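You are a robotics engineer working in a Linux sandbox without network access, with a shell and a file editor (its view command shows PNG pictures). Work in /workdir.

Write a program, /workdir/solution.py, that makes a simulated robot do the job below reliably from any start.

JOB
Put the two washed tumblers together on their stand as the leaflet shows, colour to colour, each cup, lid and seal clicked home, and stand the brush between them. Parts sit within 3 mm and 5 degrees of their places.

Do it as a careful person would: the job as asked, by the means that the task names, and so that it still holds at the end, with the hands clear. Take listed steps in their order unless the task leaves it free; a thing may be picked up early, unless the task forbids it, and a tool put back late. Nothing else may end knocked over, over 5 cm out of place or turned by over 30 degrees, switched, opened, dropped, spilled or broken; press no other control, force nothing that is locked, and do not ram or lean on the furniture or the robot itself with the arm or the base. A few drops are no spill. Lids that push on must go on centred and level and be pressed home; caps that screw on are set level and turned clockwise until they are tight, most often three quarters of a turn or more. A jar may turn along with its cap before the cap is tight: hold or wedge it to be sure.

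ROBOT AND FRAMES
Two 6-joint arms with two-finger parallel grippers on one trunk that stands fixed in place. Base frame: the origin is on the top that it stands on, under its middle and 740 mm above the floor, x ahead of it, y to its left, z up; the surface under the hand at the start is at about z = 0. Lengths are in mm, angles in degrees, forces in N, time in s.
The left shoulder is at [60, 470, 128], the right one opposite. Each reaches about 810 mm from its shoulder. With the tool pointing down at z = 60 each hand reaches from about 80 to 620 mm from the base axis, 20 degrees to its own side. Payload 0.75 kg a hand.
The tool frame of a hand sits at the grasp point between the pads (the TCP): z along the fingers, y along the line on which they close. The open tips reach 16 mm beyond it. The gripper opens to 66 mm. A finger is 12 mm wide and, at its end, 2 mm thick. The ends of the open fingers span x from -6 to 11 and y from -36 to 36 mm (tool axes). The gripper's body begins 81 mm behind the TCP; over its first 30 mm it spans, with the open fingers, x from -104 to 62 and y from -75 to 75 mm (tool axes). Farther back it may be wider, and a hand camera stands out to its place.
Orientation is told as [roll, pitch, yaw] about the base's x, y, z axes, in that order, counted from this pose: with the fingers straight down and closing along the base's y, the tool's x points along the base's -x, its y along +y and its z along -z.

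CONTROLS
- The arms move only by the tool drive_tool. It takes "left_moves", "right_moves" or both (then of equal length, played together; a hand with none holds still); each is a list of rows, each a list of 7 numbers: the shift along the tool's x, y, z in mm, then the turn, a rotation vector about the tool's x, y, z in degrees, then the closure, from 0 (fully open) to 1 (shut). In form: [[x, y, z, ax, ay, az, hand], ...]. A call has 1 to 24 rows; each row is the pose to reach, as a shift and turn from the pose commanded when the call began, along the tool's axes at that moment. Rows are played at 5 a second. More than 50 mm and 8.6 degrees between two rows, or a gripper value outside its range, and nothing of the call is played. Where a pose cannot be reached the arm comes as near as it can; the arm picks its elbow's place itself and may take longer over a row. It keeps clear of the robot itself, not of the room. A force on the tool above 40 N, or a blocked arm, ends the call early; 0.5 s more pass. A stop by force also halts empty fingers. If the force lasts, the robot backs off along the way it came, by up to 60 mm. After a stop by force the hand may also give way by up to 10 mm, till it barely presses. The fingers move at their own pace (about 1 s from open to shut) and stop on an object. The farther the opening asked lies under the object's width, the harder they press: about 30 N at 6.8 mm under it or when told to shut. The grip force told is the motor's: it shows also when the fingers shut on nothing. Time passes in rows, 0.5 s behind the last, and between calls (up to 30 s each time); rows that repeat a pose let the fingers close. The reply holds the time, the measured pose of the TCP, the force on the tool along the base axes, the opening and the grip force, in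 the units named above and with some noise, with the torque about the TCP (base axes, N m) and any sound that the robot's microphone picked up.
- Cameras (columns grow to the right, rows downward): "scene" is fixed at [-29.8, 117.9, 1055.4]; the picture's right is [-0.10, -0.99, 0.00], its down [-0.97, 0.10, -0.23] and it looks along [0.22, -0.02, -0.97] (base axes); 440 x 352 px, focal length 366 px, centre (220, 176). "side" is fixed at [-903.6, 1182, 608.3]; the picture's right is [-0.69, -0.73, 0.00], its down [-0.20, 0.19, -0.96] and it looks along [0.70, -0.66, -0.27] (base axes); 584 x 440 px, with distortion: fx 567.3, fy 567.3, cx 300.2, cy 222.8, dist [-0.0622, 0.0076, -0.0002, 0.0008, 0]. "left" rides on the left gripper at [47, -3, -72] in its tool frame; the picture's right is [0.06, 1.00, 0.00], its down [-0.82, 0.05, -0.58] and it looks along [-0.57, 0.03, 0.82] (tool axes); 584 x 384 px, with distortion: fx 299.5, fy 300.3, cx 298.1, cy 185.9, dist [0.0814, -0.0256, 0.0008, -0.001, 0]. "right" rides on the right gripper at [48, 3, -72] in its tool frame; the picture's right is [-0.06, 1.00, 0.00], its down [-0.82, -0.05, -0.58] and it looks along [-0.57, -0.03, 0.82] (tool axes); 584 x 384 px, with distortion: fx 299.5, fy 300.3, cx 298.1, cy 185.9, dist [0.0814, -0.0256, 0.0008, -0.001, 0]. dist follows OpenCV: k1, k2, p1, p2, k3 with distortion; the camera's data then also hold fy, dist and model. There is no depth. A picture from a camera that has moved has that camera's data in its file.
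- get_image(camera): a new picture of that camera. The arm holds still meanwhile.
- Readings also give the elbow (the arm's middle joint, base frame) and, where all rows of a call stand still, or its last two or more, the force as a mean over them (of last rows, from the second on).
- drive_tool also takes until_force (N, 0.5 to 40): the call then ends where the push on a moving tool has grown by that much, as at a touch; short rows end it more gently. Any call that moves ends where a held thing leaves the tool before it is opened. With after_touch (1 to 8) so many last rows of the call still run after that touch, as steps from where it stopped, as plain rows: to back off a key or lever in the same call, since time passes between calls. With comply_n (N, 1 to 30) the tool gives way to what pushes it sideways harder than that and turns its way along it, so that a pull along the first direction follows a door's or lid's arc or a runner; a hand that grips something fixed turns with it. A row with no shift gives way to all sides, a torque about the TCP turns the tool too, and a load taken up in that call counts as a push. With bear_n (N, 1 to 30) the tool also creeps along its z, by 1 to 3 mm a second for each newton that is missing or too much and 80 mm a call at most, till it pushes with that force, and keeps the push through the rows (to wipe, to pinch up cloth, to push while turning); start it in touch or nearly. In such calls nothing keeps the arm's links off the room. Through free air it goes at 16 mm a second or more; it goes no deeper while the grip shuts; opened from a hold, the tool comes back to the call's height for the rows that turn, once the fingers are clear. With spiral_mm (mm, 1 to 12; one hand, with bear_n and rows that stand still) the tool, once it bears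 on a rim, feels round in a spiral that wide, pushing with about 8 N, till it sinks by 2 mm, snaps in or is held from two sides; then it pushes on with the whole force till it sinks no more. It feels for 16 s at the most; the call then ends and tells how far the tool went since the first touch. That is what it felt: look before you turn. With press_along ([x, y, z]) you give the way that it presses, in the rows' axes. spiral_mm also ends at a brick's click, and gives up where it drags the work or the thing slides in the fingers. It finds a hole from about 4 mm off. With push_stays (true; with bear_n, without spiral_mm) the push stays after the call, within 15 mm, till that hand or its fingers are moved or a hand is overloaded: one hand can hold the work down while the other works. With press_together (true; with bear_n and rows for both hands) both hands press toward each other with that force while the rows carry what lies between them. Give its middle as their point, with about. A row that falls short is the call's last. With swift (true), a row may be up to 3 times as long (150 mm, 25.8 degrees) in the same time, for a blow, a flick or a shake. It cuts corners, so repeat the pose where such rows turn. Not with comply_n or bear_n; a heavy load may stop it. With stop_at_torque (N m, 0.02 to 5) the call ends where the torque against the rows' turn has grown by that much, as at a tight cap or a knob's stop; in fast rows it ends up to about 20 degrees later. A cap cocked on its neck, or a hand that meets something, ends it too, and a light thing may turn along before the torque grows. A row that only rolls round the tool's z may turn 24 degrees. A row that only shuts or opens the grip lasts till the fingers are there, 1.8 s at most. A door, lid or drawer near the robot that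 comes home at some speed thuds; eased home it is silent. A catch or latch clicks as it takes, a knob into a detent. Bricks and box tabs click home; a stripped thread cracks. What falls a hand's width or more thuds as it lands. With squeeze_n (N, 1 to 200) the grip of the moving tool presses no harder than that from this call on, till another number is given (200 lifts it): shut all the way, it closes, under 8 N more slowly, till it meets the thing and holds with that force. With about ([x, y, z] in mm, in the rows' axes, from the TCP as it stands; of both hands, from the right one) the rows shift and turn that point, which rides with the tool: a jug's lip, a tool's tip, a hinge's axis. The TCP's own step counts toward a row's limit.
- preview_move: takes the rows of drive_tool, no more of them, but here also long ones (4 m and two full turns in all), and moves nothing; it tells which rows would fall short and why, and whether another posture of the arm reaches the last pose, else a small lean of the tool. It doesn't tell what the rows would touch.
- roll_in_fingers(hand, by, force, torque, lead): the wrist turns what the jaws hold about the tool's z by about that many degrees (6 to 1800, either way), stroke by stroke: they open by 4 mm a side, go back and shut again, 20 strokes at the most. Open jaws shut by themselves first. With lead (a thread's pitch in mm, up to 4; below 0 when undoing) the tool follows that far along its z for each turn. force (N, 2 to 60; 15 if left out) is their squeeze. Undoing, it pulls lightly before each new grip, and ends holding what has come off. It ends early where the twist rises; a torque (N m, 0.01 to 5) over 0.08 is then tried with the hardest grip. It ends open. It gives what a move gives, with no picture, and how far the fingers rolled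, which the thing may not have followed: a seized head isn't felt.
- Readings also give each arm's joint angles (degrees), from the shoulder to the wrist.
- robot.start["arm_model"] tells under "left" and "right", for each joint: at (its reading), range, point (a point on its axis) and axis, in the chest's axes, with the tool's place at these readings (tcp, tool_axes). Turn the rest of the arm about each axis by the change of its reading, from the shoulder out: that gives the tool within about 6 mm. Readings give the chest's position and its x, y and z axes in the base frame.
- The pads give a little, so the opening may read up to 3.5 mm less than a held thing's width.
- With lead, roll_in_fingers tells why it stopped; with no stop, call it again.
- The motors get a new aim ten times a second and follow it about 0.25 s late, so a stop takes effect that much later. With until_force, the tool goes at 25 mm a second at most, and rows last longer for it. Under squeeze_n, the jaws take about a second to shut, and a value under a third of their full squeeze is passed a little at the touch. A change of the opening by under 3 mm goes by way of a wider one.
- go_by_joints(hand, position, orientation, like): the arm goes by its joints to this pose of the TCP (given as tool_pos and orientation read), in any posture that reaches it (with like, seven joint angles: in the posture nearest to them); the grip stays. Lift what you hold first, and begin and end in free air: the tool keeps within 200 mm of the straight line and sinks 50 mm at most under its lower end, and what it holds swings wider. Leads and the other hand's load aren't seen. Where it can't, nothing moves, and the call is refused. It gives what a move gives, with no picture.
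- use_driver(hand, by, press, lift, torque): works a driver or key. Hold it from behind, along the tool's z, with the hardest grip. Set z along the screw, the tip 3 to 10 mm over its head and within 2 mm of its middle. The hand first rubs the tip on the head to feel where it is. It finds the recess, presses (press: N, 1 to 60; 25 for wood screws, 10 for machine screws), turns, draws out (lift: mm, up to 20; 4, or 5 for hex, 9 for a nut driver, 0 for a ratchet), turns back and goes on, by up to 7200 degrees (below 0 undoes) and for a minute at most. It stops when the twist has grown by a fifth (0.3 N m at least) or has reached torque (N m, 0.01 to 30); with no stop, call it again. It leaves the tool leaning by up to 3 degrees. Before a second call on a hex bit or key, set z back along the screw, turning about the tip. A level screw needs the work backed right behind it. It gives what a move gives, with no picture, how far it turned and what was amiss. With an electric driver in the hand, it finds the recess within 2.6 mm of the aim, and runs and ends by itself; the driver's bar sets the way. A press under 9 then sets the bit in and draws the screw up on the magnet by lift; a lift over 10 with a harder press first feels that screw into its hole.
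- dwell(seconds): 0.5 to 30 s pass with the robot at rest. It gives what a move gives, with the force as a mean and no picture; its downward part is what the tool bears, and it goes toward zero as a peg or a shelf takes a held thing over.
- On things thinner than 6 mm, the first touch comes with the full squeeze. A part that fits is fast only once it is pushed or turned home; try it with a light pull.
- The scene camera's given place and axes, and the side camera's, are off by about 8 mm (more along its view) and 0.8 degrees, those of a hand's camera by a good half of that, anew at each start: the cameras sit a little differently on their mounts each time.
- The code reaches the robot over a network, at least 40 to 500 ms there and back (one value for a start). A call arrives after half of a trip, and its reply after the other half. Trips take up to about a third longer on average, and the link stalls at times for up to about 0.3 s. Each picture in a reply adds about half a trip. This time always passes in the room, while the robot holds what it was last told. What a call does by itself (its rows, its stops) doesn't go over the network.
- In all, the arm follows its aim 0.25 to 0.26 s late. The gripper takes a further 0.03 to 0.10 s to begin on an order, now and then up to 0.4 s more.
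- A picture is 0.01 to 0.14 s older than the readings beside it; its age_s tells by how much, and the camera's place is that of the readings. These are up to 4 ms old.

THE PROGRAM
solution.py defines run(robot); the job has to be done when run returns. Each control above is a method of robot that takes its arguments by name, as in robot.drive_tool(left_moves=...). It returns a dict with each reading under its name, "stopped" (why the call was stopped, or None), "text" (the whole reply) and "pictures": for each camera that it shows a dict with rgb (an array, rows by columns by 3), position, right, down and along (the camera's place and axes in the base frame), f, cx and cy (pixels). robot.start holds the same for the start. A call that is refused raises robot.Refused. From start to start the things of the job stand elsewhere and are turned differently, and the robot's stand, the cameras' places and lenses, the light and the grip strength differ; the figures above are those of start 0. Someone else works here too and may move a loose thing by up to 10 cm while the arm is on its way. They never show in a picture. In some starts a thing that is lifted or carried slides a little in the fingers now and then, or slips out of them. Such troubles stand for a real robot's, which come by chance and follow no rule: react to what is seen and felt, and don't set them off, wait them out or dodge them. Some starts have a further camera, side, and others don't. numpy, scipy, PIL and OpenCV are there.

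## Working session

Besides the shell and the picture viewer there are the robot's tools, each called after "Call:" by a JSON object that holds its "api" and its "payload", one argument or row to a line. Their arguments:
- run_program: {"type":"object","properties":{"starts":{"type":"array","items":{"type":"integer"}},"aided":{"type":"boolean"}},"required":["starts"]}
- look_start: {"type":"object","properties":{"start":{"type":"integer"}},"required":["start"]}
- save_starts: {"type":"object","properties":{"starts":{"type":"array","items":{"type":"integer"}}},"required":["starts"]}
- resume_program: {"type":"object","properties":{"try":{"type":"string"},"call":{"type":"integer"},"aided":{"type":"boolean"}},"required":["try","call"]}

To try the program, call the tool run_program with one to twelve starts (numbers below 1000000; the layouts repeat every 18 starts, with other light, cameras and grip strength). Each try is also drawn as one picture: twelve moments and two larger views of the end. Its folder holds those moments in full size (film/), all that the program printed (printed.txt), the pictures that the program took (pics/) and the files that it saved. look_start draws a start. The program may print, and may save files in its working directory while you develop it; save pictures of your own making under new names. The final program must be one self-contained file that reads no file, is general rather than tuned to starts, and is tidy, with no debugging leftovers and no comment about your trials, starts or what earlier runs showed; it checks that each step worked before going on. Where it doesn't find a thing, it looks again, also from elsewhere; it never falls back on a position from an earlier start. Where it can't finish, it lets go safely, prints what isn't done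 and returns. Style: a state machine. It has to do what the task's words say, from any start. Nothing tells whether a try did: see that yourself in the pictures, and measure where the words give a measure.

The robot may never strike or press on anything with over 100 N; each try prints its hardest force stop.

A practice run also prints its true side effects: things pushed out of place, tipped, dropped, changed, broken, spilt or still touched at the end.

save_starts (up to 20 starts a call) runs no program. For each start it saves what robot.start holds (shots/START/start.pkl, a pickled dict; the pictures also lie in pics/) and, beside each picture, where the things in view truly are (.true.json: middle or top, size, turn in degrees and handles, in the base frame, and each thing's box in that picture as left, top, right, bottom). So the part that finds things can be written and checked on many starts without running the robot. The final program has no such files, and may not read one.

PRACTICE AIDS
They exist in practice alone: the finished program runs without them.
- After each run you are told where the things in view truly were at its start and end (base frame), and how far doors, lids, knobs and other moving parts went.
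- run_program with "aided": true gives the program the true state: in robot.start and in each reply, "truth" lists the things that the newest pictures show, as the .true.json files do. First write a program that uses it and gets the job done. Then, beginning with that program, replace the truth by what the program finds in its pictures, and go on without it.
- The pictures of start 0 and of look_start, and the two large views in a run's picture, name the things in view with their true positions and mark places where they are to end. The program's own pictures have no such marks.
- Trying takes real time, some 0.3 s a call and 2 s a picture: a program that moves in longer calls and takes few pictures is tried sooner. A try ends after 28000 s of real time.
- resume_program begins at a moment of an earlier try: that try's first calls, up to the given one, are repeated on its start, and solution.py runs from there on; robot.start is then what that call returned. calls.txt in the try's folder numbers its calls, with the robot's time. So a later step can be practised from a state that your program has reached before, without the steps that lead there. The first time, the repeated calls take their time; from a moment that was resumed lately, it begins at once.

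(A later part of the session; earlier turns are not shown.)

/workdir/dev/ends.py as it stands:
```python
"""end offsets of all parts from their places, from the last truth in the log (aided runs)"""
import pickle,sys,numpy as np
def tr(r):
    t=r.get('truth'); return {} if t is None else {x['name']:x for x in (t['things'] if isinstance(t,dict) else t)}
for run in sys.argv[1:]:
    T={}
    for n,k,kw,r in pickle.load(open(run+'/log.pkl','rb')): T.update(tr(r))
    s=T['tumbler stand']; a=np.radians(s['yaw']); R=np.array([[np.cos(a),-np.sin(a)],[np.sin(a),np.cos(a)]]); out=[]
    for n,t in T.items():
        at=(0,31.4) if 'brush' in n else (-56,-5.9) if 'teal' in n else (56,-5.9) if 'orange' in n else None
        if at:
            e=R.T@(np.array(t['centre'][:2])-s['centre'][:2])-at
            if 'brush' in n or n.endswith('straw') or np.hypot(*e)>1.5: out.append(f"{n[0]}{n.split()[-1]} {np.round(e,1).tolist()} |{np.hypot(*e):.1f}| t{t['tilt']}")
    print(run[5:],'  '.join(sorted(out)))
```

Call:
{"api": "run_program", "payload": {
  "starts": [120,121,122,123,124,125,126,127,128,129,130,131],
  "aided": true
}}

```text
start 120: the program ran to its end; ended at 670 s after 452 calls; force stops 0; side effects: none; picture: runs/034_start120/film.png
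truly, at the start (base frame, mm): tumbler stand middle [297.0, -75.0, 29.0], turned 3.0 degrees; teal silicone boot middle [191.0, -247.0, 15.0], turned 58.0 degrees; teal straw middle [322.0, -542.0, 18.0], turned -64.0 degrees; orange silicone boot middle [223.0, 310.0, 15.0], turned 26.0 degrees; orange straw middle [284.0, -463.0, 18.0], turned -64.0 degrees; straw brush middle [320.0, -493.0, 19.0], turned -64.0 degrees; teal tumbler middle [348.0, 44.0, 53.0], turned -107.0 degrees; teal tumbler lid middle [217.0, 96.0, 11.0], turned 50.0 degrees; teal straw seal middle [335.0, 126.0, 10.0], turned 166.0 degrees; orange tumbler middle [445.0, 137.0, 53.0], turned -68.0 degrees; orange tumbler lid middle [413.0, -241.0, 11.0], turned -64.0 degrees; orange straw seal middle [325.0, -337.0, 10.0], turned -36.0 degrees; leaflet middle [571.0, -154.0, 133.0], turned -91.0 degrees
truly, at the end (base frame, mm): tumbler stand middle [297.0, -75.0, 29.0], turned 3.0 degrees; teal silicone boot middle [241.0, -85.0, 27.0], turned 60.0 degrees; teal straw middle [241.0, -84.0, 106.0], turned -73.0 degrees; orange silicone boot middle [353.0, -77.0, 27.0], turned 21.0 degrees; orange straw middle [352.0, -78.0, 106.0], turned 30.0 degrees; straw brush middle [295.0, -44.0, 99.0], turned -139.0 degrees; teal tumbler middle [241.0, -85.0, 69.0], turned -104.0 degrees; teal tumbler lid middle [241.0, -85.0, 123.0], turned 37.0 degrees; teal straw seal middle [241.0, -85.0, 136.0], turned 152.0 degrees; orange tumbler middle [353.0, -77.0, 69.0], turned -104.0 degrees; orange tumbler lid middle [353.0, -77.0, 123.0], turned -59.0 degrees; orange straw seal middle [353.0, -77.0, 136.0], turned -21.0 degrees; straw rest middle [302.0, -501.0, 10.0], turned -64.0 degrees
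[452 finish] All parts are in their places.
[452 finish] cpu 86 clock 669.8 looks 105

start 121: the program ran to its end; ended at 706 s after 488 calls; force stops 0; side effects: none; picture: runs/034_start121/film.png
truly, at the start (base frame, mm): tumbler stand middle [314.0, -93.0, 29.0], turned -97.0 degrees; teal silicone boot middle [173.0, -143.0, 15.0], turned 54.0 degrees; teal straw middle [243.0, -436.0, 18.0], turned -108.0 degrees; orange silicone boot middle [141.0, 169.0, 15.0], turned 51.0 degrees; orange straw middle [270.0, -353.0, 18.0], turned -108.0 degrees; straw brush middle [274.0, -400.0, 19.0], turned -108.0 degrees; teal tumbler middle [341.0, 118.0, 53.0], turned -107.0 degrees; teal tumbler lid middle [241.0, 148.0, 11.0], turned -133.0 degrees; teal straw seal middle [446.0, 318.0, 10.0], turned -54.0 degrees; orange tumbler middle [344.0, 226.0, 53.0], turned -45.0 degrees; orange tumbler lid middle [376.0, -247.0, 11.0], turned -88.0 degrees; orange straw seal middle [212.0, -252.0, 10.0], turned -65.0 degrees; leaflet middle [560.0, -52.0, 133.0], turned -93.0 degrees; straw rest middle [256.0, -394.0, 10.0], turned -108.0 degrees
truly, at the end (base frame, mm): tumbler stand middle [314.0, -93.0, 29.0], turned -97.0 degrees; teal silicone boot middle [316.0, -36.0, 27.0], turned 68.0 degrees; teal straw middle [316.0, -36.0, 106.0], turned -89.0 degrees; orange silicone boot middle [301.0, -147.0, 27.0], turned 16.0 degrees; orange straw middle [302.0, -146.0, 106.0], turned -61.0 degrees; straw brush middle [346.0, -96.0, 99.0], turned 9.0 degrees; teal tumbler middle [316.0, -36.0, 69.0], turned -120.0 degrees; teal tumbler lid middle [316.0, -36.0, 123.0], turned -136.0 degrees; teal straw seal middle [316.0, -36.0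, 136.0], turned -98.0 degrees; orange tumbler middle [301.0, -147.0, 69.0], turned -82.0 degrees; orange tumbler lid middle [301.0, -147.0, 123.0], turned -80.0 degrees; orange straw seal middle [301.0, -147.0, 136.0], turned -29.0 degrees; straw rest middle [256.0, -394.0, 10.0], turned -108.0 degrees
[142 aim] aim (orange cup): the left hand does not come to rest at its goal
[488 finish] All parts are in their places.
[488 finish] cpu 100 clock 705.5 looks 116

start 122: the program ran to its end; ended at 897 s after 492 calls; force stops 0; side effects: none; picture: runs/034_start122/film.png
truly, at the start (base frame, mm): tumbler stand middle [405.0, -29.0, 29.0], turned 119.0 degrees; teal silicone boot middle [187.0, -168.0, 15.0], turned -50.0 degrees; teal straw middle [265.0, -481.0, 18.0], turned -85.0 degrees; orange silicone boot middle [207.0, 191.0, 15.0], turned 91.0 degrees; orange straw middle [257.0, -393.0, 18.0], turned -85.0 degrees; straw brush middle [280.0, -435.0, 19.0], turned -85.0 degrees; teal tumbler middle [416.0, 143.0, 53.0], turned -95.0 degrees; teal tumbler lid middle [315.0, 157.0, 11.0], turned 165.0 degrees; teal straw seal middle [300.0, 251.0, 10.0], turned -88.0 degrees; orange tumbler middle [464.0, 266.0, 53.0], turned -112.0 degrees; orange tumbler lid middle [354.0, -189.0, 11.0], turned -93.0 degrees; orange straw seal middle [285.0, -204.0, 10.0], turned -64.0 degrees; leaflet middle [625.0, -86.0, 133.0], turned -88.0 degrees; straw rest middle [261.0, -437.0, 10.0], turned -85.0 degrees
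truly, at the end (base frame, mm): tumbler stand middle [406.0, -29.0, 29.0], turned 119.0 degrees; teal silicone boot middle [438.0, -74.0, 27.0], turned 3.0 degrees; teal straw middle [438.0, -74.0, 106.0], turned -30.0 degrees; orange silicone boot middle [383.0, 22.0, 27.0], turned 96.0 degrees; orange straw middle [382.0, 23.0, 106.0], turned -45.0 degrees; straw brush middle [379.0, -43.0, 99.0], turned -93.0 degrees; teal tumbler middle [438.0, -74.0, 69.0], turned -118.0 degrees; teal tumbler lid middle [438.0, -74.0, 123.0], turned 156.0 degrees; teal straw seal middle [438.0, -74.0, 136.0], turned 173.0 degrees; orange tumbler middle [383.0, 22.0, 69.0], turned -146.0 degrees; orange tumbler lid middle [383.0, 22.0, 123.0], turned -81.0 degrees; orange straw seal middle [383.0, 22.0, 136.0], turned -63.0 degrees; straw rest middle [261.0, -437.0, 10.0], turned -85.0 degrees
[492 finish] All parts are in their places.
[492 finish] cpu 92 clock 897.0 looks 111

start 123: the program ran to its end; ended at 721 s after 471 calls; force stops 0; side effects: none; picture: runs/034_start123/film.png
truly, at the start (base frame, mm): tumbler stand middle [341.0, -138.0, 29.0], turned 60.0 degrees; teal silicone boot middle [169.0, -291.0, 15.0], turned 122.0 degrees; teal straw middle [455.0, -513.0, 18.0], turned -58.0 degrees; orange silicone boot middle [248.0, 23.0, 15.0], turned -173.0 degrees; orange straw middle [408.0, -438.0, 18.0], turned -58.0 degrees; straw brush middle [447.0, -465.0, 19.0], turned -58.0 degrees; teal tumbler middle [408.0, 98.0, 53.0], turned -95.0 degrees; teal tumbler lid middle [254.0, 164.0, 11.0], turned 67.0 degrees; teal straw seal middle [479.0, 291.0, 10.0], turned 37.0 degrees; orange tumbler middle [416.0, 190.0, 53.0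], turned -58.0 degrees; orange tumbler lid middle [436.0, -334.0, 11.0], turned -95.0 degrees; orange straw seal middle [242.0, -333.0, 10.0], turned -63.0 degrees; leaflet middle [611.0, -153.0, 133.0], turned -85.0 degrees; straw rest middle [431.0, -475.0, 10.0], turned -58.0 degrees
truly, at the end (base frame, mm): tumbler stand middle [341.0, -138.0, 29.0], turned 60.0 degrees; teal silicone boot middle [319.0, -189.0, 27.0], turned 114.0 degrees; teal straw middle [320.0, -189.0, 106.0], turned 1.0 degrees; orange silicone boot middle [374.0, -93.0, 27.0], turned 177.0 degrees; orange straw middle [375.0, -93.0, 106.0], turned -87.0 degrees; straw brush middle [315.0, -123.0, 99.0], turned -127.0 degrees; teal tumbler middle [319.0, -189.0, 69.0], turned -122.0 degrees; teal tumbler lid middle [319.0, -189.0, 123.0], turned 46.0 degrees; teal straw seal middle [319.0, -189.0, 136.0], turned -45.0 degrees; orange tumbler middle [374.0, -93.0, 69.0], turned -70.0 degrees; orange tumbler lid middle [374.0, -93.0, 123.0], turned -79.0 degrees; orange straw seal middle [374.0, -93.0, 136.0], turned -30.0 degrees; straw rest middle [430.0, -474.0, 10.0], turned -58.0 degrees
[471 finish] All parts are in their places.
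[471 finish] cpu 98 clock 721.0 looks 117

start 124: the program ran to its end; ended at 1102 s after 631 calls; force stops 0; side effects: none; picture: runs/034_start124/film.png
truly, at the start (base frame, mm): tumbler stand middle [277.0, -12.0, 29.0], turned 141.0 degrees; teal silicone boot middle [458.0, 40.0, 15.0], turned 38.0 degrees; teal straw middle [224.0, -357.0, 18.0], turned -114.0 degrees; orange silicone boot middle [234.0, 154.0, 15.0], turned 160.0 degrees; orange straw middle [260.0, -277.0, 18.0], turned -114.0 degrees; straw brush middle [260.0, -324.0, 19.0], turned -114.0 degrees; teal tumbler middle [332.0, 192.0, 53.0], turned -33.0 degrees; teal tumbler lid middle [306.0, 357.0, 11.0], turned -97.0 degrees; teal straw seal middle [355.0, 441.0, 10.0], turned -112.0 degrees; orange tumbler middle [406.0, 289.0, 53.0], turned -93.0 degrees; orange tumbler lid middle [454.0, -145.0, 11.0], turned 31.0 degrees; orange straw seal middle [265.0, -159.0, 10.0], turned -94.0 degrees; straw rest middle [242.0, -317.0, 10.0], turned -114.0 degrees; leaflet middle [622.0, 111.0, 133.0], turned -88.0 degrees
truly, at the end (base frame, mm): tumbler stand middle [277.0, -12.0, 29.0], turned 141.0 degrees; teal silicone boot middle [324.0, -43.0, 27.0], turned 44.0 degrees; teal straw middle [324.0, -42.0, 106.0], turned -88.0 degrees; orange silicone boot middle [238.0, 29.0, 27.0], turned -160.0 degrees; orange straw middle [237.0, 29.0, 106.0], turned -25.0 degrees; straw brush middle [257.0, -36.0, 99.0], turned -80.0 degrees; teal tumbler middle [324.0, -43.0, 69.0], turned -43.0 degrees; teal tumbler lid middle [324.0, -43.0, 123.0], turned -129.0 degrees; teal straw seal middle [324.0, -43.0, 136.0], turned -170.0 degrees; orange tumbler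 middle [238.0, 29.0, 69.0], turned -144.0 degrees; orange tumbler lid middle [238.0, 29.0, 123.0], turned 54.0 degrees; orange straw seal middle [238.0, 29.0, 136.0], turned -51.0 degrees; straw rest middle [242.0, -316.0, 10.0], turned -114.0 degrees
[463 grasp] grasp (brush): the fingers did not close on it
[488 prepare] prepare (brush): no hand can take it to its place
[512 grasp] grasp (brush): the fingers did not close on it
[532 grasp] grasp (brush): the fingers did not close on it
[631 finish] All parts are in their places.
[631 finish] cpu 258 clock 1102.0 looks 172

start 125: the program ran to its end; ended at 849 s after 496 calls; force stops 0; side effects: none; picture: runs/034_start125/film.png
truly, at the start (base frame, mm): tumbler stand middle [361.0, -7.0, 29.0], turned -2.0 degrees; teal silicone boot middle [287.0, -159.0, 15.0], turned 150.0 degrees; teal straw middle [315.0, -450.0, 18.0], turned -88.0 degrees; orange silicone boot middle [85.0, 52.0, 15.0], turned -1.0 degrees; orange straw middle [312.0, -362.0, 18.0], turned -88.0 degrees; straw brush middle [332.0, -405.0, 19.0], turned -88.0 degrees; teal tumbler middle [370.0, 116.0, 53.0], turned -110.0 degrees; teal tumbler lid middle [248.0, 245.0, 11.0], turned 174.0 degrees; teal straw seal middle [484.0, 305.0, 10.0], turned -103.0 degrees; orange tumbler middle [464.0, 230.0, 53.0], turned -101.0 degrees; orange tumbler lid middle [416.0, -217.0, 11.0], turned 160.0 degrees; orange straw seal middle [387.0, -302.0, 10.0], turned -84.0 degrees; leaflet middle [598.0, -33.0, 133.0], turned -90.0 degrees; straw rest middle [313.0, -406.0, 10.0], turned -88.0 degrees
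truly, at the end (base frame, mm): tumbler stand middle [362.0, -6.0, 29.0], turned -2.0 degrees; teal silicone boot middle [306.0, -9.0, 27.0], turned 151.0 degrees; teal straw middle [306.0, -10.0, 106.0], turned 0.0 degrees; orange silicone boot middle [418.0, -14.0, 27.0], turned -113.0 degrees; orange straw middle [418.0, -13.0, 106.0], turned 12.0 degrees; straw brush middle [363.0, 26.0, 99.0], turned -19.0 degrees; teal tumbler middle [306.0, -9.0, 69.0], turned -113.0 degrees; teal tumbler lid middle [306.0, -9.0, 123.0], turned 170.0 degrees; teal straw seal middle [306.0, -9.0, 136.0], turned -136.0 degrees; orange tumbler middle [418.0, -14.0, 69.0], turned -157.0 degrees; orange tumbler lid middle [418.0, -14.0, 123.0], turned 179.0 degrees; orange straw seal middle [418.0, -14.0, 136.0], turned -53.0 degrees; straw rest middle [313.0, -406.0, 10.0], turned -88.0 degrees
[496 finish] All parts are in their places.
[496 finish] cpu 91 clock 849.2 looks 112

start 126: the program ran to its end; ended at 701 s after 471 calls; force stops 0; side effects: none; picture: runs/034_start126/film.png
truly, at the start (base frame, mm): tumbler stand middle [353.0, 73.0, 29.0], turned -50.0 degrees; teal silicone boot middle [298.0, -89.0, 15.0], turned -76.0 degrees; teal straw middle [210.0, -365.0, 18.0], turned -122.0 degrees; orange silicone boot middle [132.0, 203.0, 15.0], turned -135.0 degrees; orange straw middle [257.0, -291.0, 18.0], turned -122.0 degrees; straw brush middle [250.0, -338.0, 19.0], turned -122.0 degrees; teal tumbler middle [428.0, 236.0, 53.0], turned -112.0 degrees; teal tumbler lid middle [247.0, 300.0, 11.0], turned -123.0 degrees; teal straw seal middle [336.0, 431.0, 10.0], turned -68.0 degrees; orange tumbler middle [494.0, 338.0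, 53.0], turned 115.0 degrees; orange tumbler lid middle [430.0, -142.0, 11.0], turned -68.0 degrees; orange straw seal middle [354.0, -186.0, 10.0], turned -101.0 degrees; straw rest middle [233.0, -328.0, 10.0], turned -122.0 degrees
truly, at the end (base frame, mm): tumbler stand middle [353.0, 73.0, 29.0], turned -50.0 degrees; teal silicone boot middle [313.0, 113.0, 27.0], turned -62.0 degrees; teal straw middle [312.0, 112.0, 106.0], turned -14.0 degrees; orange silicone boot middle [384.0, 27.0, 27.0], turned -116.0 degrees; orange straw middle [383.0, 26.0, 106.0], turned 17.0 degrees; straw brush middle [378.0, 94.0, 99.0], turned -156.0 degrees; teal tumbler middle [313.0, 113.0, 69.0], turned -142.0 degrees; teal tumbler lid middle [313.0, 113.0, 123.0], turned -142.0 degrees; teal straw seal middle [313.0, 113.0, 136.0], turned -124.0 degrees; orange tumbler middle [384.0, 27.0, 69.0], turned 61.0 degrees; orange tumbler lid middle [384.0, 27.0, 123.0], turned -42.0 degrees; orange straw seal middle [384.0, 27.0, 136.0], turned -90.0 degrees; straw rest middle [233.0, -329.0, 10.0], turned -123.0 degrees
[20 approach] approach (teal boot): it is not where it was
[419 carry] carry (brush): stopped in row 17 (right hand): the held thing left the tool; the commanded pose is now the measured one
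[471 finish] All parts are in their places.
[471 finish] cpu 107 clock 701.0 looks 116

start 127: the program ran to its end; ended at 931 s after 528 calls; force stops 0; side effects: none; picture: runs/034_start127/film.png
truly, at the start (base frame, mm): tumbler stand middle [316.0, 58.0, 29.0], turned -94.0 degrees; teal silicone boot middle [131.0, -65.0, 15.0], turned 16.0 degrees; teal straw middle [270.0, -389.0, 18.0], turned -72.0 degrees; orange silicone boot middle [435.0, -24.0, 15.0], turned -132.0 degrees; orange straw middle [242.0, -306.0, 18.0], turned -72.0 degrees; straw brush middle [274.0, -341.0, 19.0], turned -72.0 degrees; teal tumbler middle [437.0, 196.0, 53.0], turned -122.0 degrees; teal tumbler lid middle [176.0, 207.0, 11.0], turned -137.0 degrees; teal straw seal middle [358.0, 337.0, 10.0], turned 15.0 degrees; orange tumbler middle [459.0, 292.0, 53.0], turned -91.0 degrees; orange tumbler lid middle [408.0, -189.0, 11.0], turned 67.0 degrees; orange straw seal middle [346.0, -102.0, 10.0], turned -141.0 degrees; leaflet middle [613.0, 54.0, 133.0], turned -91.0 degrees; straw rest middle [256.0, -348.0, 10.0], turned -72.0 degrees
truly, at the end (base frame, mm): tumbler stand middle [316.0, 58.0, 29.0], turned -94.0 degrees; teal silicone boot middle [315.0, 114.0, 27.0], turned 43.0 degrees; teal straw middle [316.0, 113.0, 106.0], turned -34.0 degrees; orange silicone boot middle [307.0, 3.0, 27.0], turned -134.0 degrees; orange straw middle [307.0, 2.0, 106.0], turned 15.0 degrees; straw brush middle [348.0, 54.0, 99.0], turned 11.0 degrees; teal tumbler middle [315.0, 114.0, 69.0], turned -125.0 degrees; teal tumbler lid middle [315.0, 114.0, 123.0], turned -112.0 degrees; teal straw seal middle [315.0, 114.0, 136.0],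 turned -6.0 degrees; orange tumbler middle [307.0, 3.0, 69.0], turned -134.0 degrees; orange tumbler lid middle [307.0, 3.0, 123.0], turned 75.0 degrees; orange straw seal middle [307.0, 3.0, 136.0], turned -142.0 degrees; straw rest middle [256.0, -348.0, 10.0], turned -72.0 degrees
[354 aim] aim (teal straw): the right hand does not come to rest at its goal
[528 finish] All parts are in their places.
[528 finish] cpu 91 clock 931.1 looks 110

start 128: the program ran to its end; ended at 712 s after 467 calls; force stops 0; side effects: none; picture: runs/034_start128/film.png
truly, at the start (base frame, mm): tumbler stand middle [341.0, -94.0, 29.0], turned -83.0 degrees; teal silicone boot middle [175.0, -191.0, 15.0], turned 94.0 degrees; teal straw middle [350.0, -470.0, 18.0], turned -69.0 degrees; orange silicone boot middle [473.0, -90.0, 15.0], turned 58.0 degrees; orange straw middle [318.0, -388.0, 18.0], turned -69.0 degrees; straw brush middle [351.0, -421.0, 19.0], turned -69.0 degrees; teal tumbler middle [464.0, 44.0, 53.0], turned -105.0 degrees; teal tumbler lid middle [162.0, 142.0, 11.0], turned 127.0 degrees; teal straw seal middle [483.0, 251.0, 10.0], turned -101.0 degrees; orange tumbler middle [334.0, 124.0, 53.0], turned -77.0 degrees; orange tumbler lid middle [400.0, -266.0, 11.0], turned -86.0 degrees; orange straw seal middle [282.0, -256.0, 10.0], turned -47.0 degrees; straw rest middle [334.0, -429.0, 10.0], turned -69.0 degrees; leaflet middle [624.0, -70.0, 133.0], turned -90.0 degrees
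truly, at the end (base frame, mm): tumbler stand middle [341.0, -94.0, 29.0], turned -83.0 degrees; teal silicone boot middle [329.0, -39.0, 27.0], turned 109.0 degrees; teal straw middle [329.0, -39.0, 106.0], turned -87.0 degrees; orange silicone boot middle [342.0, -149.0, 27.0], turned 52.0 degrees; orange straw middle [342.0, -147.0, 106.0], turned -76.0 degrees; straw brush middle [371.0, -89.0, 99.0], turned 24.0 degrees; teal tumbler middle [329.0, -39.0, 69.0], turned -125.0 degrees; teal tumbler lid middle [329.0, -39.0, 123.0], turned 111.0 degrees; teal straw seal middle [329.0, -39.0, 136.0], turned -137.0 degrees; orange tumbler middle [342.0, -149.0, 69.0], turned -101.0 degrees; orange tumbler lid middle [342.0, -149.0, 123.0], turned -72.0 degrees; orange straw seal middle [342.0, -149.0, 136.0], turned -16.0 degrees; straw rest middle [333.0, -428.0, 10.0], turned -69.0 degrees
[467 finish] All parts are in their places.
[467 finish] cpu 97 clock 711.5 looks 110

start 129: the program ran to its end; ended at 827 s after 505 calls; force stops 0; side effects: none; picture: runs/034_start129/film.png
truly, at the start (base frame, mm): tumbler stand middle [366.0, -106.0, 29.0], turned -91.0 degrees; teal silicone boot middle [474.0, -108.0, 15.0], turned -2.0 degrees; teal straw middle [360.0, -507.0, 18.0], turned -78.0 degrees; orange silicone boot middle [270.0, 22.0, 15.0], turned -95.0 degrees; orange straw middle [341.0, -421.0, 18.0], turned -78.0 degrees; straw brush middle [369.0, -459.0, 19.0], turned -78.0 degrees; teal tumbler middle [453.0, 48.0, 53.0], turned -78.0 degrees; teal tumbler lid middle [229.0, 192.0, 11.0], turned -86.0 degrees; teal straw seal middle [355.0, 295.0, 10.0], turned -100.0 degrees; orange tumbler middle [479.0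, 160.0, 53.0], turned 64.0 degrees; orange tumbler lid middle [443.0, -304.0, 11.0], turned -102.0 degrees; orange straw seal middle [285.0, -305.0, 10.0], turned -99.0 degrees; leaflet middle [627.0, -140.0, 133.0], turned -89.0 degrees; straw rest middle [350.0, -464.0, 10.0], turned -78.0 degrees
truly, at the end (base frame, mm): tumbler stand middle [366.0, -106.0, 29.0], turned -90.0 degrees; teal silicone boot middle [361.0, -50.0, 27.0], turned -66.0 degrees; teal straw middle [361.0, -49.0, 106.0], turned -79.0 degrees; orange silicone boot middle [360.0, -161.0, 27.0], turned -125.0 degrees; orange straw middle [359.0, -162.0, 106.0], turned -85.0 degrees; straw brush middle [398.0, -106.0, 99.0], turned 13.0 degrees; teal tumbler middle [361.0, -50.0, 69.0], turned -99.0 degrees; teal tumbler lid middle [361.0, -50.0, 123.0], turned -91.0 degrees; teal straw seal middle [361.0, -50.0, 136.0], turned -136.0 degrees; orange tumbler middle [360.0, -161.0, 69.0], turned -6.0 degrees; orange tumbler lid middle [360.0, -161.0, 123.0], turned -76.0 degrees; orange straw seal middle [360.0, -161.0, 136.0], turned -90.0 degrees; straw rest middle [350.0, -464.0, 10.0], turned -78.0 degrees
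[505 finish] All parts are in their places.
[505 finish] cpu 94 clock 827.2 looks 117

start 130: the program ran to its end; ended at 742 s after 469 calls; force stops 0; side effects: none; picture: runs/034_start130/film.png
truly, at the start (base frame, mm): tumbler stand middle [312.0, -128.0, 29.0], turned -24.0 degrees; teal silicone boot middle [125.0, -285.0, 15.0], turned 172.0 degrees; teal straw middle [315.0, -511.0, 18.0], turned -52.0 degrees; orange silicone boot middle [120.0, -192.0, 15.0], turned -33.0 degrees; orange straw middle [261.0, -441.0, 18.0], turned -52.0 degrees; straw brush middle [303.0, -464.0, 19.0], turned -52.0 degrees; teal tumbler middle [335.0, 38.0, 53.0], turned -85.0 degrees; teal tumbler lid middle [215.0, 151.0, 11.0], turned 11.0 degrees; teal straw seal middle [231.0, 287.0, 10.0], turned -108.0 degrees; orange tumbler middle [376.0, 184.0, 53.0], turned -70.0 degrees; orange tumbler lid middle [385.0, -328.0, 11.0], turned -94.0 degrees; orange straw seal middle [262.0, -335.0, 10.0], turned -97.0 degrees; leaflet middle [558.0, -109.0, 133.0], turned -93.0 degrees; straw rest middle [288.0, -476.0, 10.0], turned -52.0 degrees
truly, at the end (base frame, mm): tumbler stand middle [312.0, -128.0, 29.0], turned -24.0 degrees; teal silicone boot middle [258.0, -111.0, 27.0], turned 148.0 degrees; teal straw middle [259.0, -111.0, 106.0], turned -75.0 degrees; orange silicone boot middle [361.0, -156.0, 27.0], turned -17.0 degrees; orange straw middle [360.0, -156.0, 106.0], turned 10.0 degrees; straw brush middle [324.0, -100.0, 99.0], turned -154.0 degrees; teal tumbler middle [258.0, -111.0, 69.0], turned -84.0 degrees; teal tumbler lid middle [258.0, -111.0, 123.0], turned -1.0 degrees; teal straw seal middle [258.0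, -111.0, 136.0], turned 120.0 degrees; orange tumbler middle [361.0, -156.0, 69.0], turned -135.0 degrees; orange tumbler lid middle [361.0, -156.0, 123.0], turned -13.0 degrees; orange straw seal middle [361.0, -156.0, 136.0], turned -82.0 degrees; straw rest middle [288.0, -476.0, 10.0], turned -52.0 degrees
[469 finish] All parts are in their places.
[469 finish] cpu 104 clock 742.4 looks 116

start 131: the program ran to its end; ended at 1036 s after 542 calls; force stops 0; side effects: none; picture: runs/034_start131/film.png
truly, at the start (base frame, mm): tumbler stand middle [352.0, -117.0, 29.0], turned 0.0 degrees; teal silicone boot middle [166.0, 22.0, 15.0], turned 12.0 degrees; teal straw middle [294.0, -453.0, 18.0], turned -120.0 degrees; orange silicone boot middle [200.0, 247.0, 15.0], turned -120.0 degrees; orange straw middle [338.0, -377.0, 18.0], turned -120.0 degrees; straw brush middle [333.0, -424.0, 19.0], turned -120.0 degrees; teal tumbler middle [309.0, 9.0, 53.0], turned -108.0 degrees; teal tumbler lid middle [393.0, 102.0, 11.0], turned 115.0 degrees; teal straw seal middle [304.0, 140.0, 10.0], turned 73.0 degrees; orange tumbler middle [495.0, 209.0, 53.0], turned -62.0 degrees; orange tumbler lid middle [414.0, -269.0, 11.0], turned -88.0 degrees; orange straw seal middle [270.0, -269.0, 10.0], turned -82.0 degrees; leaflet middle [587.0, -75.0, 133.0], turned -90.0 degrees; straw rest middle [316.0, -415.0, 10.0], turned -120.0 degrees
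truly, at the end (base frame, mm): tumbler stand middle [352.0, -116.0, 29.0], turned 0.0 degrees; teal silicone boot middle [295.0, -123.0, 27.0], turned -2.0 degrees; teal straw middle [296.0, -123.0, 106.0], turned -2.0 degrees; orange silicone boot middle [409.0, -122.0, 27.0], turned -113.0 degrees; orange straw middle [408.0, -123.0, 106.0], turned 156.0 degrees; straw brush middle [352.0, -84.0, 99.0], turned -22.0 degrees; teal tumbler middle [295.0, -123.0, 69.0], turned -115.0 degrees; teal tumbler lid middle [295.0, -123.0, 123.0], turned 118.0 degrees; teal straw seal middle [295.0, -123.0, 136.0], turned 54.0 degrees; orange tumbler middle [409.0, -122.0, 69.0], turned -58.0 degrees; orange tumbler lid middle [409.0, -122.0, 123.0], turned -94.0 degrees; orange straw seal middle [409.0, -122.0, 136.0], turned -84.0 degrees; straw rest middle [317.0, -415.0, 10.0], turned -120.0 degrees
[379 carry] carry (orange straw): stopped in row 1 (right hand): the held thing left the tool; the commanded pose is now the measured one
[542 finish] All parts are in their places.
[542 finish] cpu 129 clock 1036.2 looks 130
```

```bash
cd /workdir && ls runs | tail -20 && python3 dev/ends.py runs/034_* 2>&1 | tail -40
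```

```text
031_start106
031_start107
031_start108
031_start109
031_start110
031_start111
032_start108
033_start108
034_start120
034_start121
034_start122
034_start123
034_start124
034_start125
034_start126
034_start127
034_start128
034_start129
034_start130
034_start131
034_start120 ostraw [-1.2, 0.0] |1.2| t1  sbrush [-0.4, -0.3] |0.5| t0  tstraw [-0.4, -0.2] |0.4| t0
034_start121 ostraw [-1.9, 0.4] |2.0| t0  sbrush [-0.9, 0.7] |1.2| t0  tstraw [-0.8, 0.9] |1.2| t0
034_start122 ostraw [1.1, 1.7] |2.0| t1  sbrush [0.8, -1.0] |1.3| t0  tstraw [1.1, -0.3] |1.2| t0
034_start123 ostraw [-0.0, -1.0] |1.0| t0  sbrush [-0.0, -1.4] |1.4| t0  tstraw [1.3, -1.4] |1.9| t1
034_start124 ostraw [0.9, -0.8] |1.2| t0  sbrush [0.4, -0.2] |0.5| t0  tstraw [0.6, -0.4] |0.7| t0
034_start125 ostraw [0.2, 0.9] |0.9| t0  sbrush [-0.1, 0.6] |0.6| t0  tstraw [0.2, -0.1] |0.2| t0
034_start126 ostraw [-0.7, -1.3] |1.5| t0  sbrush [-0.0, 1.2] |1.2| t0  tstraw [-0.2, -0.4] |0.5| t0
034_start127 ostraw [0.5, 0.8] |1.0| t1  sbrush [1.8, 0.8] |1.9| t0  tstraw [1.1, 2.1] |2.4| t1
034_start128 ostraw [-3.3, 0.4] |3.3| t1  sbrush [-1.3, -1.0] |1.7| t0  tstraw [-0.1, 0.7] |0.7| t1
034_start129 ostraw [0.0, -1.1] |1.1| t1  sbrush [0.0, 0.6] |0.6| t0  tstraw [-1.0, 0.9] |1.3| t0
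034_start130 ostraw [-0.8, -0.2] |0.8| t1  sbrush [-0.4, -0.9] |1.0| t0  tstraw [0.7, -0.1] |0.7| t0
034_start131 ostraw [0.0, -1.1] |1.1| t179  sbrush [0.0, 0.6] |0.6| t0  tstraw [0.0, -1.1] |1.1| t0
```

```bash
cd /workdir && grep -H LEAN runs/034_*/log.txt | cut -c1-170 | tail -120
```

```text
runs/034_start123/log.txt:  [325 t484] gauge teal straw  LEAN tstr 2.8+-2.3 true 3
runs/034_start123/log.txt:  [328 t492] prepare teal straw  LEAN tstr 3.1+-0.4 true 3
runs/034_start123/log.txt:  [345 t520] gauge teal straw  LEAN tstr 0.9+-2.4 true 1
runs/034_start123/log.txt:  [348 t526] choose teal straw true [1, 0, 0] home True doubted [] LEAN tstr 0.6+-0.4 true 1
runs/034_start123/log.txt:  [386 t584] gauge orange straw  LEAN ostr 3.0+-2.0 true 2
runs/034_start123/log.txt:  [389 t591] prepare orange straw  LEAN ostr 2.6+-0.4 true 2
runs/034_start123/log.txt:  [408 t614] gauge orange straw  LEAN ostr 0.8+-1.8 true 0
runs/034_start123/log.txt:  [411 t619] choose orange straw true [1, 0, 0] home True doubted [] LEAN ostr 0.1+-0.4 true 0
runs/034_start123/log.txt:  [445 t674] gauge brush  LEAN bru 4.6+-0.3 true 4
runs/034_start123/log.txt:  [445 t674] prepare brush  LEAN bru 4.6+-0.3 true 4
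runs/034_start123/log.txt:  [463 t702] gauge brush  LEAN bru 0.8+-1.2 true 0
runs/034_start123/log.txt:  [466 t707] choose brush true [1, -1, 0] home True doubted [] LEAN bru 0.2+-0.2 true 0
runs/034_start123/log.txt:  [469 t711] finish brush  LEAN tstr 0.7+-0.3 true 1 ostr 0.3+-0.5 true 0 bru 0.1+-0.2 true 0
runs/034_start124/log.txt:  [341 t478] gauge teal straw  LEAN tstr 4.1+-2.3 true 5
runs/034_start124/log.txt:  [343 t485] prepare teal straw  LEAN tstr 4.2+-0.4 true 5
runs/034_start124/log.txt:  [358 t506] gauge teal straw  LEAN tstr 1.1+-1.4 true 0
runs/034_start124/log.txt:  [361 t511] choose teal straw true [0, 1, 0] home True doubted [] LEAN tstr 0.6+-0.4 true 0
runs/034_start124/log.txt:  [395 t565] gauge orange straw  LEAN ostr 0.8+-2.3 true 2
runs/034_start124/log.txt:  [398 t573] prepare orange straw  LEAN ostr 2.5+-0.4 true 2
runs/034_start124/log.txt:  [422 t604] gauge orange straw  LEAN ostr 0.3+-2.3 true 0
runs/034_start124/log.txt:  [425 t611] choose orange straw true [-1, 0, 0] home True doubted [] LEAN ostr 0.2+-0.4 true 0
runs/034_start124/log.txt:  [457 t662] gauge brush  LEAN bru 4.3+-0.5 true 4
runs/034_start124/log.txt:  [457 t662] prepare brush  LEAN bru 4.3+-0.5 true 4
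runs/034_start124/log.txt:  [594 t1034] gauge brush  LEAN bru 4.0+-1.0 true 4
runs/034_start124/log.txt:  [596 t1038] prepare brush  LEAN bru 3.6+-0.2 true 4
runs/034_start124/log.txt:  [623 t1077] gauge brush  LEAN bru 1.0+-0.8 true 0
runs/034_start124/log.txt:  [627 t1087] choose brush true [0, 0, 0] home True doubted [] LEAN bru 0.4+-0.2 true 0
runs/034_start124/log.txt:  [629 t1087] finish brush  LEAN tstr 0.4+-0.5 true 0 ostr 0.3+-0.4 true 0 bru 0.5+-0.2 true 0
runs/034_start125/log.txt:  [333 t544] gauge teal straw  LEAN tstr 3.6+-2.3 true 4
runs/034_start125/log.txt:  [336 t552] prepare teal straw  LEAN tstr 4.0+-0.4 true 4
runs/034_start125/log.txt:  [356 t590] gauge teal straw  LEAN tstr 1.2+-2.1 true 0
runs/034_start125/log.txt:  [358 t597] choose teal straw true [0, -1, 0] home True doubted [] LEAN tstr 0.2+-0.4 true 0
runs/034_start125/log.txt:  [400 t668] gauge orange straw  LEAN ostr 1.5+-2.3 true 2
runs/034_start125/log.txt:  [404 t679] prepare orange straw  LEAN ostr 2.4+-0.4 true 2
runs/034_start125/log.txt:  [425 t711] gauge orange straw  LEAN ostr 0.1+-2.2 true 0
runs/034_start125/log.txt:  [428 t718] choose orange straw true [0, 1, 0] home True doubted [] LEAN ostr 0.3+-0.4 true 0
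runs/034_start125/log.txt:  [463 t782] gauge brush  LEAN bru 3.2+-1.0 true 3
runs/034_start125/log.txt:  [465 t790] prepare brush  LEAN bru 3.5+-0.2 true 3
runs/034_start125/log.txt:  [488 t828] gauge brush  LEAN bru 0.8+-0.9 true 0
runs/034_start125/log.txt:  [491 t834] choose brush true [0, 1, 0] home True doubted [] LEAN bru 0.4+-0.2 true 0
runs/034_start125/log.txt:  [494 t841] finish brush  LEAN tstr 0.4+-0.6 true 0 ostr 0.1+-0.4 true 0 bru 0.3+-0.3 true 0
runs/034_start126/log.txt:  [318 t454] gauge teal straw  LEAN tstr 1.8+-2.4 true 3
runs/034_start126/log.txt:  [321 t462] prepare teal straw  LEAN tstr 2.8+-0.4 true 3
runs/034_start126/log.txt:  [351 t499] gauge teal straw  LEAN tstr 1.3+-2.2 true 0
runs/034_start126/log.txt:  [354 t509] choose teal straw true [-1, -1, 0] home True doubted [] LEAN tstr 0.6+-0.5 true 0
runs/034_start126/log.txt:  [388 t558] gauge orange straw  LEAN ostr 3.3+-2.2 true 4
runs/034_start126/log.txt:  [391 t566] prepare orange straw  LEAN ostr 4.3+-0.4 true 4
runs/034_start126/log.txt:  [407 t586] gauge orange straw  LEAN ostr 0.4+-0.6 true 0
runs/034_start126/log.txt:  [410 t594] choose orange straw true [-1, -1, 0] home True doubted [] LEAN ostr 0.0+-0.4 true 0
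runs/034_start126/log.txt:  [463 t680] gauge brush  LEAN bru 0.3+-1.1 true 0
runs/034_start126/log.txt:  [465 t685] choose brush true [1, 1, 0] home True doubted [] LEAN bru 0.2+-0.3 true 0
runs/034_start126/log.txt:  [469 t693] finish brush  LEAN tstr 0.9+-1.9 true 0 ostr 0.4+-0.4 true 0 bru 0.2+-0.2 true 0
runs/034_start127/log.txt:  [385 t659] gauge teal straw  LEAN tstr 1.2+-2.3 true 3
runs/034_start127/log.txt:  [388 t671] prepare teal straw  LEAN tstr 2.8+-0.4 true 3
runs/034_start127/log.txt:  [413 t709] gauge teal straw  LEAN tstr 0.7+-0.4 true 1
runs/034_start127/log.txt:  [413 t709] choose teal straw true [1, -1, 0] home True doubted [] LEAN tstr 0.7+-0.4 true 1
runs/034_start127/log.txt:  [451 t775] gauge orange straw  LEAN ostr 1.7+-1.5 true 4
runs/034_start127/log.txt:  [454 t784] prepare orange straw  LEAN ostr 3.5+-0.4 true 4
runs/034_start127/log.txt:  [475 t824] gauge orange straw  LEAN ostr 0.5+-1.8 true 1
runs/034_start127/log.txt:  [478 t830] choose orange straw true [0, -1, 0] home True doubted [] LEAN ostr 0.8+-0.4 true 1
runs/034_start127/log.txt:  [521 t909] gauge brush  LEAN bru 0.3+-0.7 true 0
runs/034_start127/log.txt:  [524 t916] choose brush true [1, -2, 0] home True doubted [] LEAN bru 0.1+-0.2 true 0
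runs/034_start127/log.txt:  [526 t916] finish brush  LEAN tstr 0.6+-1.3 true 1 ostr 0.9+-0.4 true 1 bru 0.3+-0.2 true 0
runs/034_start128/log.txt:  [321 t481] gauge teal straw  LEAN tstr 2.8+-2.2 true 4
runs/034_start128/log.txt:  [323 t489] prepare teal straw  LEAN tstr 3.2+-0.5 true 4
runs/034_start128/log.txt:  [346 t518] gauge teal straw  LEAN tstr 0.4+-2.0 true 1
runs/034_start128/log.txt:  [349 t523] choose teal straw true [-1, -1, 0] home True doubted [] LEAN tstr 0.4+-0.5 true 1
runs/034_start128/log.txt:  [382 t569] gauge orange straw  LEAN ostr 1.7+-1.7 true 3
runs/034_start128/log.txt:  [385 t576] prepare orange straw  LEAN ostr 2.8+-0.5 true 3
runs/034_start128/log.txt:  [402 t599] gauge orange straw  LEAN ostr 1.9+-1.5 true 1
runs/034_start128/log.txt:  [405 t604] choose orange straw true [0, 2, 0] home True doubted [] LEAN ostr 1.2+-0.5 true 1
runs/034_start128/log.txt:  [437 t654] gauge brush  LEAN bru 4.2+-0.8 true 4
runs/034_start128/log.txt:  [439 t661] prepare brush  LEAN bru 4.1+-0.2 true 4
runs/034_start128/log.txt:  [459 t686] gauge brush  LEAN bru 0.2+-0.6 true 0
runs/034_start128/log.txt:  [463 t698] choose brush true [-1, 1, 0] home True doubted [] LEAN bru 0.1+-0.2 true 0
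runs/034_start128/log.txt:  [465 t698] finish brush  LEAN tstr 0.5+-1.2 true 1 ostr 1.8+-1.9 true 1 bru 0.1+-0.2 true 0
runs/034_start129/log.txt:  [356 t574] gauge teal straw  LEAN tstr 2.6+-2.3 true 5
runs/034_start129/log.txt:  [359 t580] prepare teal straw  LEAN tstr 4.7+-0.4 true 5
runs/034_start129/log.txt:  [384 t616] gauge teal straw  LEAN tstr 0.9+-2.3 true 0
runs/034_start129/log.txt:  [386 t624] choose teal straw true [0, 1, 0] home True doubted [] LEAN tstr 0.5+-0.5 true 0
runs/034_start129/log.txt:  [417 t674] gauge orange straw  LEAN ostr 1.5+-1.6 true 1
runs/034_start129/log.txt:  [420 t680] choose orange straw true [-1, -1, 0] home True doubted [] LEAN ostr 1.4+-0.5 true 1
runs/034_start129/log.txt:  [457 t742] gauge brush  LEAN bru 3.8+-1.1 true 4
runs/034_start129/log.txt:  [461 t753] prepare brush  LEAN bru 3.8+-0.2 true 4
runs/034_start129/log.txt:  [478 t778] gauge brush  LEAN bru 3.6+-1.1 true 3
runs/034_start129/log.txt:  [481 t783] prepare brush  LEAN bru 3.6+-0.2 true 3
runs/034_start129/log.txt:  [498 t809] gauge brush  LEAN bru 0.3+-1.1 true 0
runs/034_start129/log.txt:  [501 t814] choose brush true [1, 0, 0] home True doubted [] LEAN bru 0.1+-0.2 true 0
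runs/034_start129/log.txt:  [503 t814] finish brush  LEAN tstr 0.6+-0.4 true 0 ostr 1.5+-0.4 true 1 bru 0.2+-0.2 true 0
runs/034_start130/log.txt:  [329 t502] gauge teal straw  LEAN tstr 0.8+-2.2 true 3
runs/034_start130/log.txt:  [332 t511] prepare teal straw  LEAN tstr 3.4+-0.4 true 3
runs/034_start130/log.txt:  [348 t534] gauge teal straw  LEAN tstr 0.2+-2.3 true 0
runs/034_start130/log.txt:  [351 t541] choose teal straw true [1, 0, 0] home True doubted [] LEAN tstr 0.4+-0.4 true 0
runs/034_start130/log.txt:  [383 t590] gauge orange straw  LEAN ostr 2.3+-2.3 true 2
runs/034_start130/log.txt:  [387 t600] prepare orange straw  LEAN ostr 2.4+-0.4 true 2
runs/034_start130/log.txt:  [407 t628] gauge orange straw  LEAN ostr 0.7+-2.3 true 1
runs/034_start130/log.txt:  [410 t635] choose orange straw true [-1, 0, 0] home True doubted [] LEAN ostr 0.6+-0.4 true 1
runs/034_start130/log.txt:  [441 t691] gauge brush  LEAN bru 3.5+-0.2 true 4
runs/034_start130/log.txt:  [441 t691] prepare brush  LEAN bru 3.5+-0.2 true 4
runs/034_start130/log.txt:  [460 t720] gauge brush  LEAN bru 1.1+-1.2 true 0
runs/034_start130/log.txt:  [463 t725] choose brush true [-1, -1, 0] home True doubted [] LEAN bru 0.8+-0.2 true 0
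runs/034_start130/log.txt:  [467 t734] finish brush  LEAN tstr 0.1+-1.5 true 0 ostr 0.7+-0.4 true 1 bru 0.2+-0.4 true 0
runs/034_start131/log.txt:  [337 t612] gauge teal straw  LEAN tstr 3.0+-2.3 true 5
runs/034_start131/log.txt:  [340 t621] prepare teal straw  LEAN tstr 5.4+-0.4 true 5
runs/034_start131/log.txt:  [366 t664] gauge teal straw  LEAN tstr 0.5+-1.4 true 0
runs/034_start131/log.txt:  [369 t673] choose teal straw true [1, 0, 0] home True doubted [] LEAN tstr 0.3+-0.4 true 0
runs/034_start131/log.txt:  [437 t822] gauge orange straw  LEAN ostr 1.0+-0.5 true 179
runs/034_start131/log.txt:  [437 t822] choose orange straw true [-1, -1, 0] home True doubted [] LEAN ostr 1.0+-0.5 true 179
runs/034_start131/log.txt:  [469 t885] gauge brush  LEAN bru 4.0+-1.1 true 4
runs/034_start131/log.txt:  [473 t896] prepare brush  LEAN bru 3.9+-0.2 true 4
runs/034_start131/log.txt:  [491 t928] gauge brush  LEAN bru 3.1+-0.5 true 0
runs/034_start131/log.txt:  [491 t928] prepare brush  LEAN bru 3.1+-0.5 true 0
runs/034_start131/log.txt:  [504 t951] gauge brush  LEAN bru 0.7+-0.5 true 4
runs/034_start131/log.txt:  [504 t951] choose brush true [0, 4, 0] home True doubted [] LEAN bru 0.7+-0.5 true 4
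runs/034_start131/log.txt:  [508 t961] choose brush true [0, 4, 0] home False doubted [] LEAN bru 2.8+-0.9 true 4
runs/034_start131/log.txt:  [510 t961] gauge brush  LEAN bru 2.6+-0.4 true 4
runs/034_start131/log.txt:  [510 t961] prepare brush  LEAN bru 2.6+-0.4 true 4
runs/034_start131/log.txt:  [534 t1012] gauge brush  LEAN bru 0.7+-1.2 true 0
runs/034_start131/log.txt:  [537 t1018] choose brush true [0, 1, 0] home True doubted [] LEAN bru 0.4+-0.2 true 0
runs/034_start131/log.txt:  [540 t1027] finish brush  LEAN tstr 0.4+-1.8 true 0 ostr 1.0+-0.6 true 179 bru 0.2+-0.6 true 0
```

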